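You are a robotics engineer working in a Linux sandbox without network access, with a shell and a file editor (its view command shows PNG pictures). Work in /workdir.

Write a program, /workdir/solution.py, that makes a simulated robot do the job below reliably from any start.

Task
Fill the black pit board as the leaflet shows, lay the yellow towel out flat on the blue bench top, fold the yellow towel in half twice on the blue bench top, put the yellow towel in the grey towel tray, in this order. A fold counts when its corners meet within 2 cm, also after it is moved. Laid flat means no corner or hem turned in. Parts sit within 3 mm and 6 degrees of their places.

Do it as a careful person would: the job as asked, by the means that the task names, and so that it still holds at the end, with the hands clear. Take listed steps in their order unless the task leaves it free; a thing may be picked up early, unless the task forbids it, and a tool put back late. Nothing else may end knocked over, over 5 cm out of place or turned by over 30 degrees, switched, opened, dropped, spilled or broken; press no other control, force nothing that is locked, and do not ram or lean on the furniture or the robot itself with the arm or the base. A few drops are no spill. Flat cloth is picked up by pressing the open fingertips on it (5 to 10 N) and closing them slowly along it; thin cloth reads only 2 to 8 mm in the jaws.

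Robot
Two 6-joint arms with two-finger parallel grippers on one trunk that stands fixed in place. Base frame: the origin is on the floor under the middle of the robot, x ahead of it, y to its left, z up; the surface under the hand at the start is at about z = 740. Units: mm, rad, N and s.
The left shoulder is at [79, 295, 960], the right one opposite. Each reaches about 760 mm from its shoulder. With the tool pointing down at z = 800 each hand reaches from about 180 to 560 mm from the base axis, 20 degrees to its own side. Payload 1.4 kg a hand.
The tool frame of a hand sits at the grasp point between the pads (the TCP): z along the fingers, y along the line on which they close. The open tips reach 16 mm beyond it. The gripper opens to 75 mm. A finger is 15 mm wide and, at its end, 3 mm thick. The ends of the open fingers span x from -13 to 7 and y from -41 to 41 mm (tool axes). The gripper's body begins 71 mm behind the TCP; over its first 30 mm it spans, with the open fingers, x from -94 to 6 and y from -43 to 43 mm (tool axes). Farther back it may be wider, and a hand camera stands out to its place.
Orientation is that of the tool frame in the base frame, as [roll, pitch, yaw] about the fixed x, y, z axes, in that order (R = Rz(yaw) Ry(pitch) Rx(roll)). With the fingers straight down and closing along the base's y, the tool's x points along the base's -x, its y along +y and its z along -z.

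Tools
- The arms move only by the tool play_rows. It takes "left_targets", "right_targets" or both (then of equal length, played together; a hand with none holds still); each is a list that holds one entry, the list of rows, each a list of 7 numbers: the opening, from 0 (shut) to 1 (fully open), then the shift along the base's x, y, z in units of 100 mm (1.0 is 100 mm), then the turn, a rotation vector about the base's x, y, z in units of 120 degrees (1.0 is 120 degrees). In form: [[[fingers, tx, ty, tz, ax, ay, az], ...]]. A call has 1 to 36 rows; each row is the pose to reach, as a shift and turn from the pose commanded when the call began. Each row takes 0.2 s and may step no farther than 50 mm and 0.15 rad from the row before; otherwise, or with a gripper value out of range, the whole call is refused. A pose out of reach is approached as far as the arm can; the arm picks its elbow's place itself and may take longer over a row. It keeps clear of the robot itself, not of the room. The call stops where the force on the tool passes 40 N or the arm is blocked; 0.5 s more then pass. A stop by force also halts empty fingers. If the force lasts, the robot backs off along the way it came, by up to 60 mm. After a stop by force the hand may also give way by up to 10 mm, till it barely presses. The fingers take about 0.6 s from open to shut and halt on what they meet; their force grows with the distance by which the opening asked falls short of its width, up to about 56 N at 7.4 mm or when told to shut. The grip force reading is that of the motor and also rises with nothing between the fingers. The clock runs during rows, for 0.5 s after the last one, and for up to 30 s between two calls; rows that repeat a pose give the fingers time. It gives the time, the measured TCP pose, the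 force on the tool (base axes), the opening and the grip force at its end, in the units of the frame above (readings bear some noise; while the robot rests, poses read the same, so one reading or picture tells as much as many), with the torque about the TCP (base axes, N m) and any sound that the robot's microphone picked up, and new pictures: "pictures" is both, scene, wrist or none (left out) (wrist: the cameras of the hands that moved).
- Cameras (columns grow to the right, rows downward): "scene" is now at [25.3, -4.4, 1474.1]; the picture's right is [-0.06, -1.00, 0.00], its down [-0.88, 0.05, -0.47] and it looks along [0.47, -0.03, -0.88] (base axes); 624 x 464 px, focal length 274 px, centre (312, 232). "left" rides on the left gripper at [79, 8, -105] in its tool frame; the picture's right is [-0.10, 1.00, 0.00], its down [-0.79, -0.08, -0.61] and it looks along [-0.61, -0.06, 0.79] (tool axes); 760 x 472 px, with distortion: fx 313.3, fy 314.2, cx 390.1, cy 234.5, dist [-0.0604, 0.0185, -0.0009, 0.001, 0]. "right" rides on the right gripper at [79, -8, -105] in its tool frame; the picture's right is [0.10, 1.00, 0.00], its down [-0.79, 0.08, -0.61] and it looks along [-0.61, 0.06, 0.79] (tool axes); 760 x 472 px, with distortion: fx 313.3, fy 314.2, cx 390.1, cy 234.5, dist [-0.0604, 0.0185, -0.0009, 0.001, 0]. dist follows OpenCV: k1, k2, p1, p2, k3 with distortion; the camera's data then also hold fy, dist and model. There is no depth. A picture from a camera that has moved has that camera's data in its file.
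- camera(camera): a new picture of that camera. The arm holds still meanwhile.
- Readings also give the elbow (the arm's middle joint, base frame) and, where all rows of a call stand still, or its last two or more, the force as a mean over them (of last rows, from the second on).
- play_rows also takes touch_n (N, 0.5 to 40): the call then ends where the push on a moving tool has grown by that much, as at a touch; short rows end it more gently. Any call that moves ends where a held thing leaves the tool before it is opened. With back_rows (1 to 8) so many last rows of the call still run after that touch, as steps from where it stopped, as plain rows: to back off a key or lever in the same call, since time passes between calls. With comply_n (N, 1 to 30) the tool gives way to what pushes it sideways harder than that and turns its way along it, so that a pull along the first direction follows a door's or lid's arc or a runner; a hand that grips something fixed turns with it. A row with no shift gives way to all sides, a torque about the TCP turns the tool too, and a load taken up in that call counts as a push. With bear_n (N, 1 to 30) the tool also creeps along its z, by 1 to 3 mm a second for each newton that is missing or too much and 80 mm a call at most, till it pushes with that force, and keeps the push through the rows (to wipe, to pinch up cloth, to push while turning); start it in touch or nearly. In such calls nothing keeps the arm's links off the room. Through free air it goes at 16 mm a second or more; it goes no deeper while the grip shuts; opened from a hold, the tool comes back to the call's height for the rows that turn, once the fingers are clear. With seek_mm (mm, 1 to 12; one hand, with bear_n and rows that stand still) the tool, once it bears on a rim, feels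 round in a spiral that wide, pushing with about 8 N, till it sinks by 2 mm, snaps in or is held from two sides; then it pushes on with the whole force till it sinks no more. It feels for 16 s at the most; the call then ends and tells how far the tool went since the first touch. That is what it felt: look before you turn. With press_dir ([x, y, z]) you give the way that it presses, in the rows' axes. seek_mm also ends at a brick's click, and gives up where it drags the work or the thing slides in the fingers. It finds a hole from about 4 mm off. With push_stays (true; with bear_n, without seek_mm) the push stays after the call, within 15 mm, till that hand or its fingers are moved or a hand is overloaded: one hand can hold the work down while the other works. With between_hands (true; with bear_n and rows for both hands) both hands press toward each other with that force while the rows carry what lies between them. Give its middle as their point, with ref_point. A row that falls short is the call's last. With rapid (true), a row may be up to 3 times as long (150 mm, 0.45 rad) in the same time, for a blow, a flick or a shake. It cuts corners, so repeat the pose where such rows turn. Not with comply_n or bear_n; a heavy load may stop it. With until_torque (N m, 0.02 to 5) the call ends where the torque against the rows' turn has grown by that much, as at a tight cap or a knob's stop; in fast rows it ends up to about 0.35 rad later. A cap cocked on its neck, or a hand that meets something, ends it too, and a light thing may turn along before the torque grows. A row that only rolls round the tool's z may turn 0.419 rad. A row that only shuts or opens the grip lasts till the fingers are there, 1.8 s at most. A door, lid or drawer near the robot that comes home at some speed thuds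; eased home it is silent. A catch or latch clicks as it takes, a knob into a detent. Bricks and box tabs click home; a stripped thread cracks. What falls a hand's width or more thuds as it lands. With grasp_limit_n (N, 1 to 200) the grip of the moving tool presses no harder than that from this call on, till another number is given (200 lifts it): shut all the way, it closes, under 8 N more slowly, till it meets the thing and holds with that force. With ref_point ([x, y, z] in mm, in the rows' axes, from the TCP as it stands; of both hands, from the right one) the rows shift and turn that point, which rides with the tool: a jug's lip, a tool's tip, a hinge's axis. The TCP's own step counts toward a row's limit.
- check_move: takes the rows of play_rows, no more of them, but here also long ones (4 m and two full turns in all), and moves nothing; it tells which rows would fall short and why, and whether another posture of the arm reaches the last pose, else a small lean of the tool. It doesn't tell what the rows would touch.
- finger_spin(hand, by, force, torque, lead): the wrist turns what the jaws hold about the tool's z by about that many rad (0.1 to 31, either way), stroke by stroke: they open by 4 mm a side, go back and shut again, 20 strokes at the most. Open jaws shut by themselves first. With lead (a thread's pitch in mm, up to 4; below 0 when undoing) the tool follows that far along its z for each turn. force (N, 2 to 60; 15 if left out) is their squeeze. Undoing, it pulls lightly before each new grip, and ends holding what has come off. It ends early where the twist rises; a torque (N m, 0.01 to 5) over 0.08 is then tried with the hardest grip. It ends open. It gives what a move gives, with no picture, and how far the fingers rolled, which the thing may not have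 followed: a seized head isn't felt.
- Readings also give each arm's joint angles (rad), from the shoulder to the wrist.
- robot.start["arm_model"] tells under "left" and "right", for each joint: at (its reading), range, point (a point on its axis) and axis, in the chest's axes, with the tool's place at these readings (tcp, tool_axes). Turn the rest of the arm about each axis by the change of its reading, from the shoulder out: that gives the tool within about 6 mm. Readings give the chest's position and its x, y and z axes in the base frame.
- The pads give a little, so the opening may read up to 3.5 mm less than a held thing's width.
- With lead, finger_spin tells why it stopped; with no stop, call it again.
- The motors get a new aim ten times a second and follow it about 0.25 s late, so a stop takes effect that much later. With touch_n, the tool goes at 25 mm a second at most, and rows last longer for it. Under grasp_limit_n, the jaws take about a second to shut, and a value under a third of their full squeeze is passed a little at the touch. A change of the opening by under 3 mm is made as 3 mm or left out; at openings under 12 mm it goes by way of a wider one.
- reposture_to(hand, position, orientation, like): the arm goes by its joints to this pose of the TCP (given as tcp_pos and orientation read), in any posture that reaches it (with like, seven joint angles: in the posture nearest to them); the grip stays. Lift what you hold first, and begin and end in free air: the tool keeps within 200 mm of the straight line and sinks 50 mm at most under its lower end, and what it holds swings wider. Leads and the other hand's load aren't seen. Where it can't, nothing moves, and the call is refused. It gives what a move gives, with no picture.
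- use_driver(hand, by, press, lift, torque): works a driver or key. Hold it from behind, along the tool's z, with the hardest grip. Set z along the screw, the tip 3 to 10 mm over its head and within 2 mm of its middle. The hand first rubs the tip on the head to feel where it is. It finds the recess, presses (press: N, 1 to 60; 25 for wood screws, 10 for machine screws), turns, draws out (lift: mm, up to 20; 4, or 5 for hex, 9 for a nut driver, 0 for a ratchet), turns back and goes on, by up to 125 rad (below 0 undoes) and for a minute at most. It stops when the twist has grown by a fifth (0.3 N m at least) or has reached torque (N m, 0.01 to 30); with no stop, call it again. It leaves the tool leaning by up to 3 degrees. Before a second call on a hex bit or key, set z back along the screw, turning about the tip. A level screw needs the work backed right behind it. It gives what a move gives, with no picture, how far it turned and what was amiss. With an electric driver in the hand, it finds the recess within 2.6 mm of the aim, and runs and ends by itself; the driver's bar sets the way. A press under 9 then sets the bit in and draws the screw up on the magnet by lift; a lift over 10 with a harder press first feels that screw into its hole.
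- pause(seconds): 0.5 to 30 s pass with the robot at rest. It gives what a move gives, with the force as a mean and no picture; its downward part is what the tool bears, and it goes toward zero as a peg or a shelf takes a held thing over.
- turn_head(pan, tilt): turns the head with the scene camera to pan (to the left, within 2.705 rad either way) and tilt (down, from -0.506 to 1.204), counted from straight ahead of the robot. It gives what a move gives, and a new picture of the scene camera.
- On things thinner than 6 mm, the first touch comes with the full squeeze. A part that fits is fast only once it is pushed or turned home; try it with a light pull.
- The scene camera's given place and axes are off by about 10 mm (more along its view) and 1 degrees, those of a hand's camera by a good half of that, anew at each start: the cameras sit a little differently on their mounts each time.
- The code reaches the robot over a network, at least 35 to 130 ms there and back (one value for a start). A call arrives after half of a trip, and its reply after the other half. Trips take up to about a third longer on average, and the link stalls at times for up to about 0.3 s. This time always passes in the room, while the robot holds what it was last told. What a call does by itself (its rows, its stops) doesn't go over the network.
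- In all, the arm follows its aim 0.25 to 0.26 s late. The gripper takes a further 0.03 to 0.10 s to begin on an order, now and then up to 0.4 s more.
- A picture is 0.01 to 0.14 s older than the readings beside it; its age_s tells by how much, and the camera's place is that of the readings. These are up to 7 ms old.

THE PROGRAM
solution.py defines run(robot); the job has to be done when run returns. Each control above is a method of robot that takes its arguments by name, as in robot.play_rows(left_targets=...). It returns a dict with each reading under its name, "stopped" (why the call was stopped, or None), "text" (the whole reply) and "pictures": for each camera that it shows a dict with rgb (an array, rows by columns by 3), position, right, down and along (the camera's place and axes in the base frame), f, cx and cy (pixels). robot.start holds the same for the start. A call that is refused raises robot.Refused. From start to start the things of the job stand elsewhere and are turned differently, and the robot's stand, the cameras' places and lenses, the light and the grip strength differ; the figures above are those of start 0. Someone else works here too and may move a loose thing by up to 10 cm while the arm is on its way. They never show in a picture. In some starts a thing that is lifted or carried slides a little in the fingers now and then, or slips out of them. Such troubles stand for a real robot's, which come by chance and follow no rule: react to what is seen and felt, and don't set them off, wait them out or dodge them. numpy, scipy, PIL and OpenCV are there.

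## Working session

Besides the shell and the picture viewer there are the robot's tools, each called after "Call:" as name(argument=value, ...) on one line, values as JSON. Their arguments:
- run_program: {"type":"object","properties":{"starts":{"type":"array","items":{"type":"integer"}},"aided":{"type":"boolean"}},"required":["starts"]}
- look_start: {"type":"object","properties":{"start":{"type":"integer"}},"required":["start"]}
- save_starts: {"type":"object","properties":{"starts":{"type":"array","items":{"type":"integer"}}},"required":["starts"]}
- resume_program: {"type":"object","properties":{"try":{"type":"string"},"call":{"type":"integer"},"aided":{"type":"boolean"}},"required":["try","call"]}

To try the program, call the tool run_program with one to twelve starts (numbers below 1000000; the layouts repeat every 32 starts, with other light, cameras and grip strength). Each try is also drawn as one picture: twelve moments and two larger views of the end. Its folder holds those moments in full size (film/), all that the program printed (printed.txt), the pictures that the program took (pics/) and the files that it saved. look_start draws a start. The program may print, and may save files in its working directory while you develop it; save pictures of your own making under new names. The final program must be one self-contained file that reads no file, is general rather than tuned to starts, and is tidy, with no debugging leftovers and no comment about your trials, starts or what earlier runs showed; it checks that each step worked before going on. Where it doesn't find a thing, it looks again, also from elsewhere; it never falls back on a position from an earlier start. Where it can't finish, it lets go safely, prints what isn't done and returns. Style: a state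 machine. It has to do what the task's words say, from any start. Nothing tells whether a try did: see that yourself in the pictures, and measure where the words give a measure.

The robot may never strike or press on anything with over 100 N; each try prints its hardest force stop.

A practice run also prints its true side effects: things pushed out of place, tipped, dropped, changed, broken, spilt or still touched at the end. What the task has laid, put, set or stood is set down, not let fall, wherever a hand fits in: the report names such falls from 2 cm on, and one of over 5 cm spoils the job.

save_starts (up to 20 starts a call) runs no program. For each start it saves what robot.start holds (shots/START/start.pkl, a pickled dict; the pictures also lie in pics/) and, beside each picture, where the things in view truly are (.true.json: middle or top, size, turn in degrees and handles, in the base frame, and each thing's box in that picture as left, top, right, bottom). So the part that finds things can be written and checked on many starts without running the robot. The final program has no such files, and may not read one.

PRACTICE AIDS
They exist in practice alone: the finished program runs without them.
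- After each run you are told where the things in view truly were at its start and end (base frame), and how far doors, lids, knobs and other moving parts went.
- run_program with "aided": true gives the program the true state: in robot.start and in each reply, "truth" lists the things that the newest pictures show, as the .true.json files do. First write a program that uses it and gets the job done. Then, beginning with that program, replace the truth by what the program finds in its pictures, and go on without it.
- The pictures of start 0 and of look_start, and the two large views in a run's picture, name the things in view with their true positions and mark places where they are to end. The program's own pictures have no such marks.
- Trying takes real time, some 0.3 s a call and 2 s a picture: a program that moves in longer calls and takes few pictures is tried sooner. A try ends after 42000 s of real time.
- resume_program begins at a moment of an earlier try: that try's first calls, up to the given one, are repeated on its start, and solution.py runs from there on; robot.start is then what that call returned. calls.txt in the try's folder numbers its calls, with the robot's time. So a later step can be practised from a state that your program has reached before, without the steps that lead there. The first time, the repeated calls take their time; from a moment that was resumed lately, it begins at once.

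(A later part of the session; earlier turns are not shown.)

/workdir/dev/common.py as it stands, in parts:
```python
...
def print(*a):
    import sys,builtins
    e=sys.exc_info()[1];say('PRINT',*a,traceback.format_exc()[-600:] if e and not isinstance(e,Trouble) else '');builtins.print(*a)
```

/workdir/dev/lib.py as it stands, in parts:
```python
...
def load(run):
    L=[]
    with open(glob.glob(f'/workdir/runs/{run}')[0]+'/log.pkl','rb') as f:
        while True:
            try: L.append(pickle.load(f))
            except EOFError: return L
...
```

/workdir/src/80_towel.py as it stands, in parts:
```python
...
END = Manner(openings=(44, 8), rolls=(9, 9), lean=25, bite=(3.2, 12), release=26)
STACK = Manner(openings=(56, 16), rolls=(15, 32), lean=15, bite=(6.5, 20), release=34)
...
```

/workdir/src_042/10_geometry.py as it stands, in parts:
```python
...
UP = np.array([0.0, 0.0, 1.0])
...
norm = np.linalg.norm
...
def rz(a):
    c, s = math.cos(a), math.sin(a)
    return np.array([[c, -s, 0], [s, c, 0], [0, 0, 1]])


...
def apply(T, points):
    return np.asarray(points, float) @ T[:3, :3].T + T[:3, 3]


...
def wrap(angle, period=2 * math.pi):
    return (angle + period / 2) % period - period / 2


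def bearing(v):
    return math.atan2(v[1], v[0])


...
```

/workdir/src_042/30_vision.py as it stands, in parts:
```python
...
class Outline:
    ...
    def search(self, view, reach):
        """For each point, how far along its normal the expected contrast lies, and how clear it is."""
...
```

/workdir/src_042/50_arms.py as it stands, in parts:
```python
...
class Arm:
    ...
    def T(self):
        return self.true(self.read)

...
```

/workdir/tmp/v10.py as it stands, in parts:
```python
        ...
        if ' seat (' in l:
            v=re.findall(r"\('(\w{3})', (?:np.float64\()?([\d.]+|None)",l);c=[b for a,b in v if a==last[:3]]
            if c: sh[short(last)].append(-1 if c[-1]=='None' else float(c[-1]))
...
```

```bash
cd /workdir && cat > tmp/w5.py <<'E'
import pickle
D=pickle.load(open('tmp/folds.pkl','rb'));P={}
for d in D:
    for s in d['seq']:
        if s['pics'] and d['state']!='fold': P[(d['run'],s['k'])]=s['pics']
        s['pics']=list(s['pics'])
pickle.dump(D,open('tmp/folds.pkl','wb'));pickle.dump(P,open('tmp/folds_pics.pkl','wb'))
E
python tmp/w5.py; cat > tmp/w6.py <<'E'
exec(open('/workdir/dev/lib.py').read())
import re,ast
np.set_printoptions(precision=0,suppress=True,linewidth=220)
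D=pickle.load(open('tmp/folds.pkl','rb'))
for d in D:
    if d['state']!='stow' or d['run'][:3] not in('040','041') or not any('shut STACK' in l for l in d['lines']): continue
    sh=[l for l in d['lines'] if 'shut STACK' in l][0];hand='left' if "('l'" in sh else 'right'
    mk=lambda key:[int(re.search(r'#(\d+)',l).group(1)) for l in d['lines'] if key in l]
    if not mk(' carry ('): continue
    S={s['k']:s for s in d['seq']};c0=d['seq'][0]['corners'];order=np.argsort(c0[:,2])
    q=np.array(ast.literal_eval(d['lines'][0].split('q01 ')[1].split(' |')[0]),float);b0=bearing(np.r_[q[0]-q[1],0])
    T0=S[mk('shut STACK')[0]]['st'][hand]['T'];hd=lambda T:bearing(np.cross(T[:3,1],UP))
    q2=np.array(ast.literal_eval(d['lines'][-1].split('q01 ')[1].split(' |')[0]),float);b2=b0+wrap(bearing(np.r_[q2[0]-q2[1],0])-b0,math.pi/2)
    T1=S[mk(' carry (')[-1]]['st'][hand]['T']
    def rel(k,b):
        c=S[k]['corners'][order];return ((c[1:]-c[0])@rz(b-math.pi/2))[:,:2].ravel()
    r0=rel(d['seq'][0]['k'],b0);ks=[mk('shut STACK')[0],mk('lifted')[0]]
    mv=(T1[:3,3]-T0[:3,3])@rz(b0-math.pi/2)
    print(d['run'][-3:],hand[0],'w',re.search(r'([\d.]+)\)\] was',sh).group(1),'mv',mv[:2],'turn %3.0f'%math.degrees(b2-b0),'r0',r0,'shut',(rel(ks[0],b0)-r0)[4:],'lift',(rel(ks[1],b0)-r0)[4:],'carry',(rel(mk(' carry (')[-1],b2)-r0)[4:],'end',(rel(d['seq'][-1]['k'],b2)-r0),'tray',np.array(d['seq'][-1]['tray']['centre'][:2])-d['seq'][0]['tray']['centre'][:2] if d['seq'][-1]['tray'] and d['seq'][0]['tray'] else '')
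E
python tmp/w6.py | sed 's/\.\( \|\]\)/\1/g'
```

```text
419 r w 9.0 mv [ 156 -373] turn  28 r0 [ 9  7 13  5  7  1] shut [ 2 -0] lift [ 2 -0] carry [-3 -6] end [-1  1 -7 -5 -6 -6] tray 
420 r w 8.7 mv [ 118 -539] turn -21 r0 [ 7  5  5 16  6  1] shut [0 0] lift [-0 -1] carry [-0 -6] end [-1  1 -1 -8 -2 -7] tray 
424 r w 8.8 mv [  57 -380] turn   2 r0 [12  5  8  4 11 -2] shut [1 1] lift [0 0] carry [-0 -4] end [ 1  4 -2 -5 -2 -5] tray 
425 r w 8.7 mv [ 241 -452] turn  -0 r0 [10  7 12 13  7  1] shut [ 0 -1] lift [ 0 -1] carry [-6 -8] end [-1 -2 -7 -8 -7 -8] tray 
427 r w 8.9 mv [ 131 -365] turn  18 r0 [12  4  9  9  6 -6] shut [-0 -1] lift [ 1 -0] carry [-2 -1] end [-1 -0 -3 -3 -4 -2] tray 
430 r w 9.1 mv [ 237 -193] turn  10 r0 [ 8  6  8 11  4 -2] shut [-0 -2] lift [-1 -2] carry [-6  2] end [-1 -3 -4 -0 -7 -1] tray 
435 r w 8.4 mv [ 134 -332] turn   9 r0 [ 8  6 -4  0 -2 -1] shut [ 4 -4] lift [ 4 -4] carry [-1 -9] end [ -2  -1  -3  -6  -2 -10] tray 
438 r w 8.7 mv [  81 -253] turn  -4 r0 [15  6  5  9  8 -1] shut [ 0 -1] lift [ 0 -2] carry [-3 -2] end [-3 -0 -3 -4 -4 -3] tray 
442 r w 8.8 mv [  40 -270] turn   4 r0 [17  7 12 -4 17 -7] shut [-1  1] lift [-1  1] carry [-3 -1] end [-1  4 -5 -1 -6 -4] tray 
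445 r w 9.3 mv [  95 -336] turn -11 r0 [12  8 13  7 10 -1] shut [ 2 -1] lift [ 2 -0] carry [ 1 -2] end [ 1 -1 -1 -4  1 -5] tray 
453 r w 8.6 mv [ 130 -477] turn   5 r0 [ 3  6 -6  4 -1 -1] shut [0 1] lift [1 1] carry [-3  2] end [ 1  1 -0 -3 -3 -2] tray 
460 r w 8.3 mv [ 214 -390] turn  24 r0 [ 8  5  8  8  3 -2] shut [-2 -1] lift [-1 -1] carry [ -9 -10] end [ -4  -4  -8  -8 -11 -11] tray 
463 r w 9.1 mv [ 195 -405] turn  19 r0 [ 2  3 -2  5 -1 -9] shut [0 0] lift [0 0] carry [-1 -5] end [-0 -1 -0 -6 -2 -6] tray 
464 r w 9.0 mv [  84 -355] turn   1 r0 [ 9  6 10  8  9 -2] shut [-1 -2] lift [-1 -2] carry [-6 -9] end [ -4  -6  -9 -10  -7  -9] tray 
466 r w 8.4 mv [ 167 -519] turn -19 r0 [-0  1  2  7  1 -9] shut [1 0] lift [1 0] carry [-8 -8] end [ -1   1  -7 -11  -8  -8] tray 
468 r w 8.4 mv [ 295 -405] turn   6 r0 [ 7  4  0 13  5  8] shut [-2 -2] lift [-3 -1] carry [-8 -5] end [-2  0 -5 -2 -7 -6] tray 
469 r w 8.6 mv [  64 -371] turn  10 r0 [ 3  2 -0  2  1 -1] shut [ 4 -1] lift [3 0] carry [ 4 -3] end [ 2  2  1 -5  2 -6] tray 
471 r w 8.8 mv [ 240 -415] turn -22 r0 [ 6  4  7 13  6 -2] shut [0 0] lift [0 0] carry [-1 -6] end [ 1 -1  2 -5 -1 -7] tray 
472 r w 8.7 mv [ 190 -383] turn -12 r0 [ 6  3  2  7 -1 -7] shut [-1 -1] lift [-1 -1] carry [-1 -2] end [ 0  0 -1 -2 -1 -2] tray 
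476 r w 9.8 mv [  85 -376] turn   5 r0 [17  3 14  8  7 -8] shut [1 1] lift [1 2] carry [-5  1] end [-7 -0 -5 -3 -5  2] tray 
```

```bash
cd /workdir && cat > tmp/w7.py <<'E'
exec(open('/workdir/dev/lib.py').read())
import re,ast
np.set_printoptions(precision=0,suppress=True,linewidth=250)
D=pickle.load(open('tmp/folds.pkl','rb'));rows=[]
for d in D:
    if d['state']!='fold_again' or d['next']!='stow' or d['run'][:3] not in('039','040','041'): continue
    sh=[l for l in d['lines'] if 'shut END' in l][0];hand='left' if "('l'" in sh else 'right'
    mk=lambda key:[int(re.search(r'#(\d+)',l).group(1)) for l in d['lines'] if key in l]
    S={s['k']:s for s in d['seq']};c0=d['seq'][0]['corners']
    q=np.array(ast.literal_eval(d['lines'][0].split('q01 ')[1].split(' |')[0]),float);b0=bearing(np.r_[q[0]-q[1],0]);R=rz(b0-math.pi/2)
    y=(c0@R)[:,1];o=np.argsort(-y);lf=sorted(o[:2],key=lambda i:c0[i,2]);rt=sorted(o[2:],key=lambda i:-c0[i,2]);order=lf+rt
    C=lambda k:S[k]['corners'][order]@R
    tip=lambda k:apply(S[k]['st'][hand]['T'],[0,0,16.2])@R
    k0,ks,kl,kg,ke=d['seq'][0]['k'],mk('shut END')[0],mk('lifted')[0],mk('letgo')[-1],d['seq'][-1]['k']
    if norm((C(ke)[3]-C(ke)[0])[:2])>40: continue
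    w=[S[k]['st'][hand]['width'] for k in (ks,kl,kg)];roll=re.search(r"'-?\d+/(-?\d+)/(-?\d+)', 'miss",sh).groups()
    row=np.r_[(tip(ks)-C(k0)[3])[:2],(C(kl)[3]-tip(kl))[:2],(tip(kg)-C(k0)[0]),(C(ke)[0]-C(k0)[0])[:2],(C(ke)[3]-C(k0)[0])[:2],(C(ke)[2]-C(ke)[3])[:2],(C(k0)[2]-C(k0)[3])[:2]]
    rows.append(row)
    print(d['run'][:3],d['run'][-3:],hand[0],roll,w,'tip-L3',row[:2],'L3-tip lift',row[2:4],'tip-L0',row[4:7],'L0mv',row[7:9],'L3-L0',row[9:11],'L2-L3',row[11:13],'was',row[13:15])
A=np.array(rows);np.set_printoptions(precision=1);print(A.mean(0));print(A.std(0))
for j,n in ((9,'x'),(10,'y')):
    X=np.c_[np.ones(len(A)),A[:,[0,1,4,5,6]]];b=np.linalg.lstsq(X,A[:,j],rcond=None)[0];print(n,np.round(b,2).tolist(),(A[:,j]-X@b).std())
E
python tmp/w7.py | sed 's/\.\( \|\]\)/\1/g; s/np.float64//g'
```

```text
039 385 l ('35', '-55') [8.6, 7.9, 5.0] tip-L3 [78 21] L3-tip lift [-57 -39] tip-L0 [ 78 -31  21] L0mv [ -5 -13] L3-L0 [ -1 -12] L2-L3 [ 2 11] was [-10  12]
039 386 r ('35', '-55') [6.1, 4.8, 4.6] tip-L3 [81 22] L3-tip lift [-52 -30] tip-L0 [ 72 -36  21] L0mv [ -6 -10] L3-L0 [ -1 -27] L2-L3 [ 9 17] was [-4  6]
039 391 l ('42', '-55') [6.2, 6.2, 5.1] tip-L3 [76 20] L3-tip lift [-54 -34] tip-L0 [ 75 -30  19] L0mv [ -3 -10] L3-L0 [-3 -5] L2-L3 [-5  3] was [-11  13]
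039 394 r ('35', '-55') [7.0, 7.0, 6.6] tip-L3 [90 28] L3-tip lift [-64 -33] tip-L0 [ 80 -32  19] L0mv [-3 -2] L3-L0 [ -4 -18] L2-L3 [10 13] was [-7 12]
039 409 l ('42', '-55') [6.4, 6.4, 6.2] tip-L3 [86 18] L3-tip lift [-51 -35] tip-L0 [ 74 -28  21] L0mv [ -5 -19] L3-L0 [-1 -8] L2-L3 [-7  5] was [-15  15]
040 419 l ('25', '-55') [6.5, 6.5, 6.0] tip-L3 [79 27] L3-tip lift [-63 -38] tip-L0 [ 78 -31  19] L0mv [-6 -7] L3-L0 [ 1 -6] L2-L3 [6 5] was [-2 12]
040 420 l ('25', '-55') [7.6, 7.0, 5.0] tip-L3 [77 27] L3-tip lift [-61 -39] tip-L0 [ 80 -30  20] L0mv [ -2 -10] L3-L0 [ 4 -9] L2-L3 [-1 15] was [-9 11]
040 424 r ('35', '-45') [8.5, 8.5, 8.8] tip-L3 [78 28] L3-tip lift [-64 -33] tip-L0 [ 81 -34  18] L0mv [-8 -9] L3-L0 [  3 -11] L2-L3 [-3  6] was [-9 10]
040 425 l ('25', '-55') [8.5, 8.1, 8.3] tip-L3 [81 24] L3-tip lift [-62 -37] tip-L0 [ 80 -32  20] L0mv [-6 -8] L3-L0 [ 1 -7] L2-L3 [ 5 12] was [-2  9]
040 427 r ('35', '-35') [5.0, 5.0, 4.6] tip-L3 [78 27] L3-tip lift [-53 -31] tip-L0 [ 82 -36  20] L0mv [-2 -9] L3-L0 [  3 -15] L2-L3 [ 4 15] was [-7  9]
040 430 r ('15', '-45') [8.7, 5.5, 5.2] tip-L3 [79 29] L3-tip lift [-64 -37] tip-L0 [ 81 -35  20] L0mv [ -1 -10] L3-L0 [  3 -12] L2-L3 [ 5 13] was [-6 11]
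040 435 l ('35', '-45') [8.2, 7.7, 7.6] tip-L3 [79 25] L3-tip lift [-67 -35] tip-L0 [ 76 -33  18] L0mv [-0 -4] L3-L0 [-2 -5] L2-L3 [-2  1] was [-3 11]
040 438 r ('42', '-35') [6.7, 6.4, 6.4] tip-L3 [78 31] L3-tip lift [-58 -31] tip-L0 [ 82 -34  20] L0mv [ 1 -7] L3-L0 [ 9 -8] L2-L3 [-3 10] was [-8 10]
040 442 r ('25', '-55') [8.5, 8.5, 7.1] tip-L3 [81 23] L3-tip lift [-68 -29] tip-L0 [ 85 -37  19] L0mv [-5 -9] L3-L0 [ 12 -15] L2-L3 [-5  3] was [-6 11]
040 445 r ('35', '-55') [5.1, 5.1, 5.0] tip-L3 [81 27] L3-tip lift [-62 -32] tip-L0 [ 81 -32  18] L0mv [-3 -7] L3-L0 [ 7 -8] L2-L3 [3 8] was [-7 12]
041 453 l ('25', '-55') [5.8, 5.8, 5.4] tip-L3 [78 24] L3-tip lift [-61 -37] tip-L0 [ 74 -32  19] L0mv [-7 -8] L3-L0 [-8 -9] L2-L3 [-5  5] was [18 11]
041 460 l ('25', '-55') [5.6, 5.6, 5.5] tip-L3 [83 22] L3-tip lift [-68 -29] tip-L0 [ 77 -31  22] L0mv [-4 -9] L3-L0 [ -1 -11] L2-L3 [ 5 10] was [ 3 10]
041 463 l ('42', '-45') [8.4, 7.6, 6.5] tip-L3 [75 23] L3-tip lift [-60 -35] tip-L0 [ 77 -33  20] L0mv [-4 -0] L3-L0 [ -4 -10] L2-L3 [ 0 14] was [-8  7]
041 463 l ('42', '-55') [8.4, 8.0, 6.8] tip-L3 [75 28] L3-tip lift [-52 -39] tip-L0 [ 74 -33  20] L0mv [-8 -4] L3-L0 [ -9 -14] L2-L3 [-2 14] was [-10   7]
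041 464 r ('35', '-55') [6.4, 6.2, 5.3] tip-L3 [77 28] L3-tip lift [-63 -34] tip-L0 [ 80 -33  22] L0mv [-3 -9] L3-L0 [  6 -11] L2-L3 [ 1 10] was [-9  9]
041 466 l ('35', '-55') [7.2, 6.8, 5.6] tip-L3 [76 26] L3-tip lift [-66 -34] tip-L0 [ 75 -29  20] L0mv [-3 -4] L3-L0 [ -2 -13] L2-L3 [ 1 16] was [-6  6]
041 468 l ('25', '-55') [5.2, 5.2, 5.0] tip-L3 [79 25] L3-tip lift [-63 -34] tip-L0 [ 78 -29  18] L0mv [ -3 -15] L3-L0 [ 3 -7] L2-L3 [-5  4] was [-8 13]
041 469 l ('42', '-55') [8.5, 5.2, 5.0] tip-L3 [78 24] L3-tip lift [-65 -36] tip-L0 [ 77 -30  19] L0mv [-6 -7] L3-L0 [-4 -8] L2-L3 [-1  3] was [-8 15]
041 471 l ('25', '-55') [6.0, 5.2, 5.2] tip-L3 [77 23] L3-tip lift [-60 -37] tip-L0 [ 79 -30  19] L0mv [-4 -7] L3-L0 [ 2 -9] L2-L3 [ 0 15] was [-8  8]
041 472 l ('25', '-55') [7.5, 6.6, 6.3] tip-L3 [82 28] L3-tip lift [-60 -38] tip-L0 [ 77 -31  19] L0mv [-4 -8] L3-L0 [ -4 -15] L2-L3 [ 2 14] was [-2  8]
041 476 r ('15', '-45') [7.9, 7.0, 5.2] tip-L3 [75 27] L3-tip lift [-53 -33] tip-L0 [ 50 -35  14] L0mv [-12  -3] L3-L0 [-21 -14] L2-L3 [ 6 16] was [-9 11]
[ 79.2  25.2 -60.4 -34.5  77  -32.3  19.4  -4.2  -8.1  -0.4 -11.1   0.7  10   -5.9  10.4]
[3.4 3  5.1 3  6.2 2.4 1.5 2.6 3.8 6.3 4.7 4.4 4.9 5.9 2.4]
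x [-65.96, -0.11, -0.19, 0.96, -0.4, -0.43] 3.104858855339086
y [65.45, -0.47, -0.15, 0.4, 1.18, -1.47] 3.099439033678897
```

```bash
cd /workdir && for d in runs/038_* runs/036_*; do grep -a -A6 "shut STACK" $d/log.txt | grep -a "shut\|lifted\|letgo\| >" | sed -E 's/^ *[0-9]+ +[0-9.]+ #[0-9]+ //; s/np.float64//g; s/, /,/g' | sed -E "s/^shut STACK.*,([0-9.]+)\)\] was/shut w\1/; s/^(lifted|letgo).* at /\1 /; s/area.* at //" | head -4 | sed -E 's/at \[[^]]*\]//; s/\[[-0-9,]*\] rel//' | tr '\n' '|' | cut -c1-330; echo; done | grep -v '^$'
```

```text
shut w9.5  rel [[5,-3,5],[7,-10,15],[-1,5,22]] GAP 23 flat 17|lifted  [[0,-21,25],[4,-26,37],[4,-12,50]] GAP 52 flat 26|letgo  [[-13,-18,24],[-9,-28,35],[-7,-16,51]] GAP 54 flat 29|>lay_out  [[-4,2,4],[-6,-3,12],[-14,15,15]] GAP 25 flat 21|
shut w10.0  rel [[4,4,4],[11,14,14],[8,-1,22]] GAP 23 flat 18|lifted  [[-11,0,3],[-13,17,36],[-9,1,48]] GAP 49 flat 21|letgo  [[18,-4,2],[-3,16,33],[-2,-1,44]] GAP 47 flat 29|>put_tray_back  [[-12,1,3],[-9,13,9],[-13,-2,24]] GAP 27 flat 16|
shut w13.7  rel [[5,-5,5],[6,-10,16],[-3,5,24]] GAP 25 flat 17|lifted  [[-2,-8,3],[-3,-16,14],[-8,-2,22]] GAP 23 flat 16|letgo  [[-4,-1,4],[-17,-9,5],[-14,-5,21]] GAP 26 flat 19|>put_tray_back  [[-8,-6,0],[-14,-10,2],[-12,7,11]] GAP 19 flat 17|
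shut w7.8  rel [[9,-3,5],[10,-11,18],[4,4,22]] GAP 23 flat 16|lifted  [[4,-12,8],[4,-24,20],[-2,-8,36]] GAP 37 flat 24|letgo  [[-1,-13,11],[-6,-24,23],[-10,-7,38]] GAP 40 flat 25|>lay_out  [[-2,-8,3],[-9,-20,9],[-17,-3,18]] GAP 25 flat 22|
shut w12.5  rel [[5,-1,6],[-1,-6,15],[-11,15,17]] GAP 25 flat 23|lifted  [[4,-14,27],[5,-19,43],[1,1,55]] GAP 55 flat 20|letgo  [[6,-17,15],[12,-27,34],[4,-7,46]] GAP 47 flat 30|>lay_out  [[23,-11,5],[7,3,12],[24,-18,13]] GAP 33 flat 30|
shut w9.0  rel [[9,-3,5],[17,-15,17],[6,0,25]] GAP 28 flat 23|lifted  [[-1,-15,28],[3,-26,33],[-7,-11,43]] GAP 45 flat 26|letgo  [[-4,-15,27],[0,-27,33],[-11,-13,42]] GAP 45 flat 27|>lay_out  [[4,-10,4],[16,-28,9],[-2,-15,20]] GAP 33 flat 32|
```

```bash
cd /workdir && cat > tmp/w8.py <<'E'
import numpy as np,itertools
np.set_printoptions(precision=1,suppress=True,linewidth=200)
# run, hand, bench(6), tray(6)
R='''40 l 9 7 13 5 7 1 8 8 6 0 1 -5
40 l 7 5 5 16 6 1 6 6 4 7 4 -6
40 r 12 5 8 4 11 -2 12 8 6 -1 9 -7
40 l 10 7 12 13 7 1 9 5 5 5 0 -7
40 r 12 4 9 9 6 -6 11 4 7 6 2 -8
40 r 8 6 8 11 4 -2 8 2 4 10 -3 -4
40 l 8 6 -4 0 -2 -1 6 5 -7 -6 -4 -11
40 r 15 6 5 9 8 -1 12 6 2 5 4 -4
40 r 17 7 12 -4 17 -7 17 11 6 -5 11 -10
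40 r 12 8 13 7 10 -1 12 7 12 3 11 -6
41 l 3 6 -6 4 -1 -1 4 7 -6 1 -4 -3
41 l 8 5 8 8 3 -2 4 1 0 0 -8 -13
41 l 2 3 -2 5 -1 -9 2 2 -2 -1 -3 -15
41 r 9 6 10 8 9 -2 5 0 1 -2 2 -11
41 l 0 1 2 7 1 -9 -1 2 -5 -4 -6 -17
41 l 7 4 0 13 5 8 5 4 -5 11 -2 2
41 l 3 2 0 2 1 -1 5 4 1 -3 3 -6
41 l 6 4 7 13 6 -2 7 3 9 8 5 -9
41 l 6 3 2 7 -1 -7 6 4 1 5 -2 -9
41 r 17 3 14 8 7 -8 10 3 9 6 2 -6'''
T42={480:(-2,0,-13,12,-10,-1),485:(5.3,8.3,8.7,3.7,5.2,-5.9),488:(2.9,2.1,-3.4,-6.2,-3.8,-18.9),491:(7.4,5.5,.4,2,.7,-10.4),494:(9.3,7.6,23,2,15.7,-7.6),499:(4.5,4.5,-9.4,-3,-12.4,-12.7),502:(14.5,9.3,-5.2,-4.7,.5,-9),506:(14.2,1.6,12.5,4.8,7.3,-7.8),511:(4,2,3,2,4,-8)}
import re
H42={s:re.findall(r"shut END \[\('(.)'",open('/workdir/runs/042_start%d/log.txt'%s).read())[-1] for s in T42}
B=[];T=[];H=[]
for l in R.split('\n'):
    w=l.split();v=np.array(w[2:],float).reshape(2,6)
    if w[0]=='40': v+=[-4.5,-1,-4,3,-1.5,2]
    B.append(v[0]);T.append(v[1]);H.append(w[1])
HB=np.array(H);T+=[np.array(v) for v in T42.values()];H=np.array(H+list(H42.values()));B=np.array(B);T=np.array(T);print(H42)
for n,X,h in(('bench',B,HB),('tray',T,H)):
    for k in 'lr': print(n,k,(h==k).sum(),X[h==k].mean(0),X[h==k].std(0))
print(np.corrcoef(T.T).round(2))
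def gap(X):
    P=np.concatenate([np.zeros((len(X),1,2)),X.reshape(-1,3,2)],1);return np.linalg.norm(P[:,:,None]-P[:,None],axis=3).max((1,2))
rng=np.random.default_rng(0)
for split in (0,1):
    B2,T2=B.copy(),T.copy()
    if split: B2[HB=='r']-=[0,0,5,0,5,0];T2[H=='r']-=[0,0,5,0,5,0]
    S=rng.multivariate_normal(T2.mean(0),np.cov(T2.T)*1.1,3000);Q=rng.multivariate_normal(B2.mean(0),np.cov(B2.T)*1.1,3000)
    print('now',(gap(S)>20).mean(),(gap(Q)>20).mean(),gap(S).mean());res=[]
    for bl,br,s,gx,gy in itertools.product(range(-8,-1,2),range(-4,3,2),range(-2,5,2),range(-4,5,2),range(0,9,2)):
        d=np.array([bl,s,gx+br,gy-s,gx,gy]);res.append(((gap(S+d)>20).mean()+(gap(Q+d)>20).mean(),(gap(S+d)>20).mean(),gap(S+d).mean(),bl,br,s,gx,gy))
    for r in sorted(res)[:4]: print(np.round(r,3).tolist())
    d=np.array(sorted(res)[0][3:]);d=np.array([d[0],d[2],d[3]+d[1],d[4]-d[2],d[3],d[4]]);print(np.sort(gap(T2+d)),np.sort(gap(B2+d)))
E
python tmp/w8.py
```

```text
{480: 'l', 485: 'l', 488: 'r', 491: 'r', 494: 'r', 499: 'l', 502: 'r', 506: 'r', 511: 'l'}
bench l 12 [ 4.2  4.1  1.8  8.8  2.1 -1.1] [2.2 1.6 5.3 5.1 3.1 5. ]
bench r 8 [ 9.4  4.9  6.9  8.8  7.9 -2.1] [3.8 1.4 3.9 4.3 3.6 3.1]
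tray l 16 [ 3.4  3.9 -1.6  3.1 -2.2 -7.4] [2.4 2.2 6.1 5.2 5.2 5. ]
tray r 13 [ 8.3  4.7  3.9  2.9  3.8 -7.5] [3.5 3.1 7.3 5.4 5.5 4.3]
[[ 1.   0.5  0.5 -0.1  0.6  0.1]
 [ 0.5  1.   0.2 -0.2  0.5  0.2]
 [ 0.5  0.2  1.   0.2  0.8  0.1]
 [-0.1 -0.2  0.2  1.   0.1  0.8]
 [ 0.6  0.5  0.8  0.1  1.   0.2]
 [ 0.1  0.2  0.1  0.8  0.2  1. ]]
now 0.147 0.079 16.010814812767173
[0.138, 0.064, 14.181, -8.0, 0.0, 4.0, -2.0, 6.0]
[0.14, 0.071, 14.337, -8.0, -2.0, 4.0, -2.0, 6.0]
[0.14, 0.095, 14.826, -8.0, 0.0, 4.0, -2.0, 4.0]
[0.141, 0.104, 14.957, -8.0, -2.0, 4.0, -2.0, 4.0]
[ 9.2  9.5 10.  10.  10.6 10.8 11.2 11.3 11.3 11.7 11.7 11.9 12.2 12.5 13.  13.4 13.6 13.6 13.9 14.8 15.  15.1 16.3 17.  18.7 19.  20.5 21.1 21.4] [ 7.8  9.6 10.4 10.4 11.2 11.2 11.7 12.  12.2 12.8 13.5 13.9 14.  14.3 15.1 15.6 15.8 16.1 19.  21. ]
now 0.207 0.06433333333333334 16.887903648812408
[0.129, 0.077, 14.529, -8.0, -2.0, 4.0, 0.0, 6.0]
[0.133, 0.077, 14.578, -8.0, -2.0, 2.0, 0.0, 4.0]
[0.134, 0.082, 14.604, -8.0, 0.0, 4.0, -2.0, 6.0]
[0.135, 0.081, 14.671, -8.0, -4.0, 4.0, 2.0, 6.0]
[ 9.   9.2  9.4 10.  10.  10.  11.  11.  11.3 11.7 11.7 11.9 12.2 12.6 13.  13.2 13.5 14.4 14.5 14.8 15.3 16.5 16.6 16.9 17.3 17.6 19.4 20.5 24.6] [ 7.8  9.5 10.  10.4 11.  11.2 11.2 11.2 11.7 12.  12.2 12.2 13.  14.1 15.1 15.2 15.8 16.3 19.  21. ]
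```

```bash
cd /workdir; ls; wc -l src/* dev/*.py; cat dev/build.sh
```

```text
dev
pics
runs
shots
solution.py
src
src_038
src_039
src_040
src_040b
src_041
src_042
start0
tmp
   109 src/10_geometry.py
    52 src/20_kinematics.py
   257 src/30_vision.py
   221 src/40_models.py
   263 src/45_finding.py
   120 src/47_towel_sight.py
   256 src/50_arms.py
   229 src/60_moving.py
   576 src/70_parts.py
   241 src/75_strokes.py
   355 src/80_towel.py
   238 src/90_job.py
    42 dev/common.py
    21 dev/corner_stats.py
    12 dev/crops.py
    24 dev/dry.py
    23 dev/ex1.py
    42 dev/ex10.py
    19 dev/ex11.py
    26 dev/ex2.py
    23 dev/ex3.py
     6 dev/ex4.py
    40 dev/ex5.py
    66 dev/ex6.py
    79 dev/ex7.py
    20 dev/ex8.py
    11 dev/ex9.py
    34 dev/fake.py
    15 dev/heads.py
    15 dev/hook.py
    78 dev/kin0.py
    27 dev/lab.py
    30 dev/lab_fold.py
    53 dev/lib.py
    59 dev/mock.py
    36 dev/mock_towel.py
    12 dev/mont.py
     9 dev/pics.py
     9 dev/pinches.py
    33 dev/short.py
    28 dev/short40.py
    18 dev/state.py
    27 dev/states.py
    13 dev/story.py
     5 dev/sub.py
     8 dev/tips.py
    42 dev/towel_log.py
    15 dev/towel_story.py
     1 dev/variant.py
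  3938 total
#!/bin/bash
# build.sh [dev files...] : concatenates src (+ dev additions) into solution.py
cd /workdir
python - "$@" <<'P'
import glob,sys
parts=[open(f).read().strip('\n') for f in sorted(glob.glob('src/[0-9]*.py'))+sys.argv[1:]]
open('solution.py','w').write('\n\n\n'.join(parts)+'\n')
compile(open('solution.py').read(),'solution.py','exec')
P
grep -hoE '^(def |class )?[A-Za-z_]+( =|\(|:)' src/[0-9]*.py | sed -E 's/^(def|class) //; s/( =|\(|:)//' | sort | uniq -d | sed 's/^/DUPLICATE /'
```

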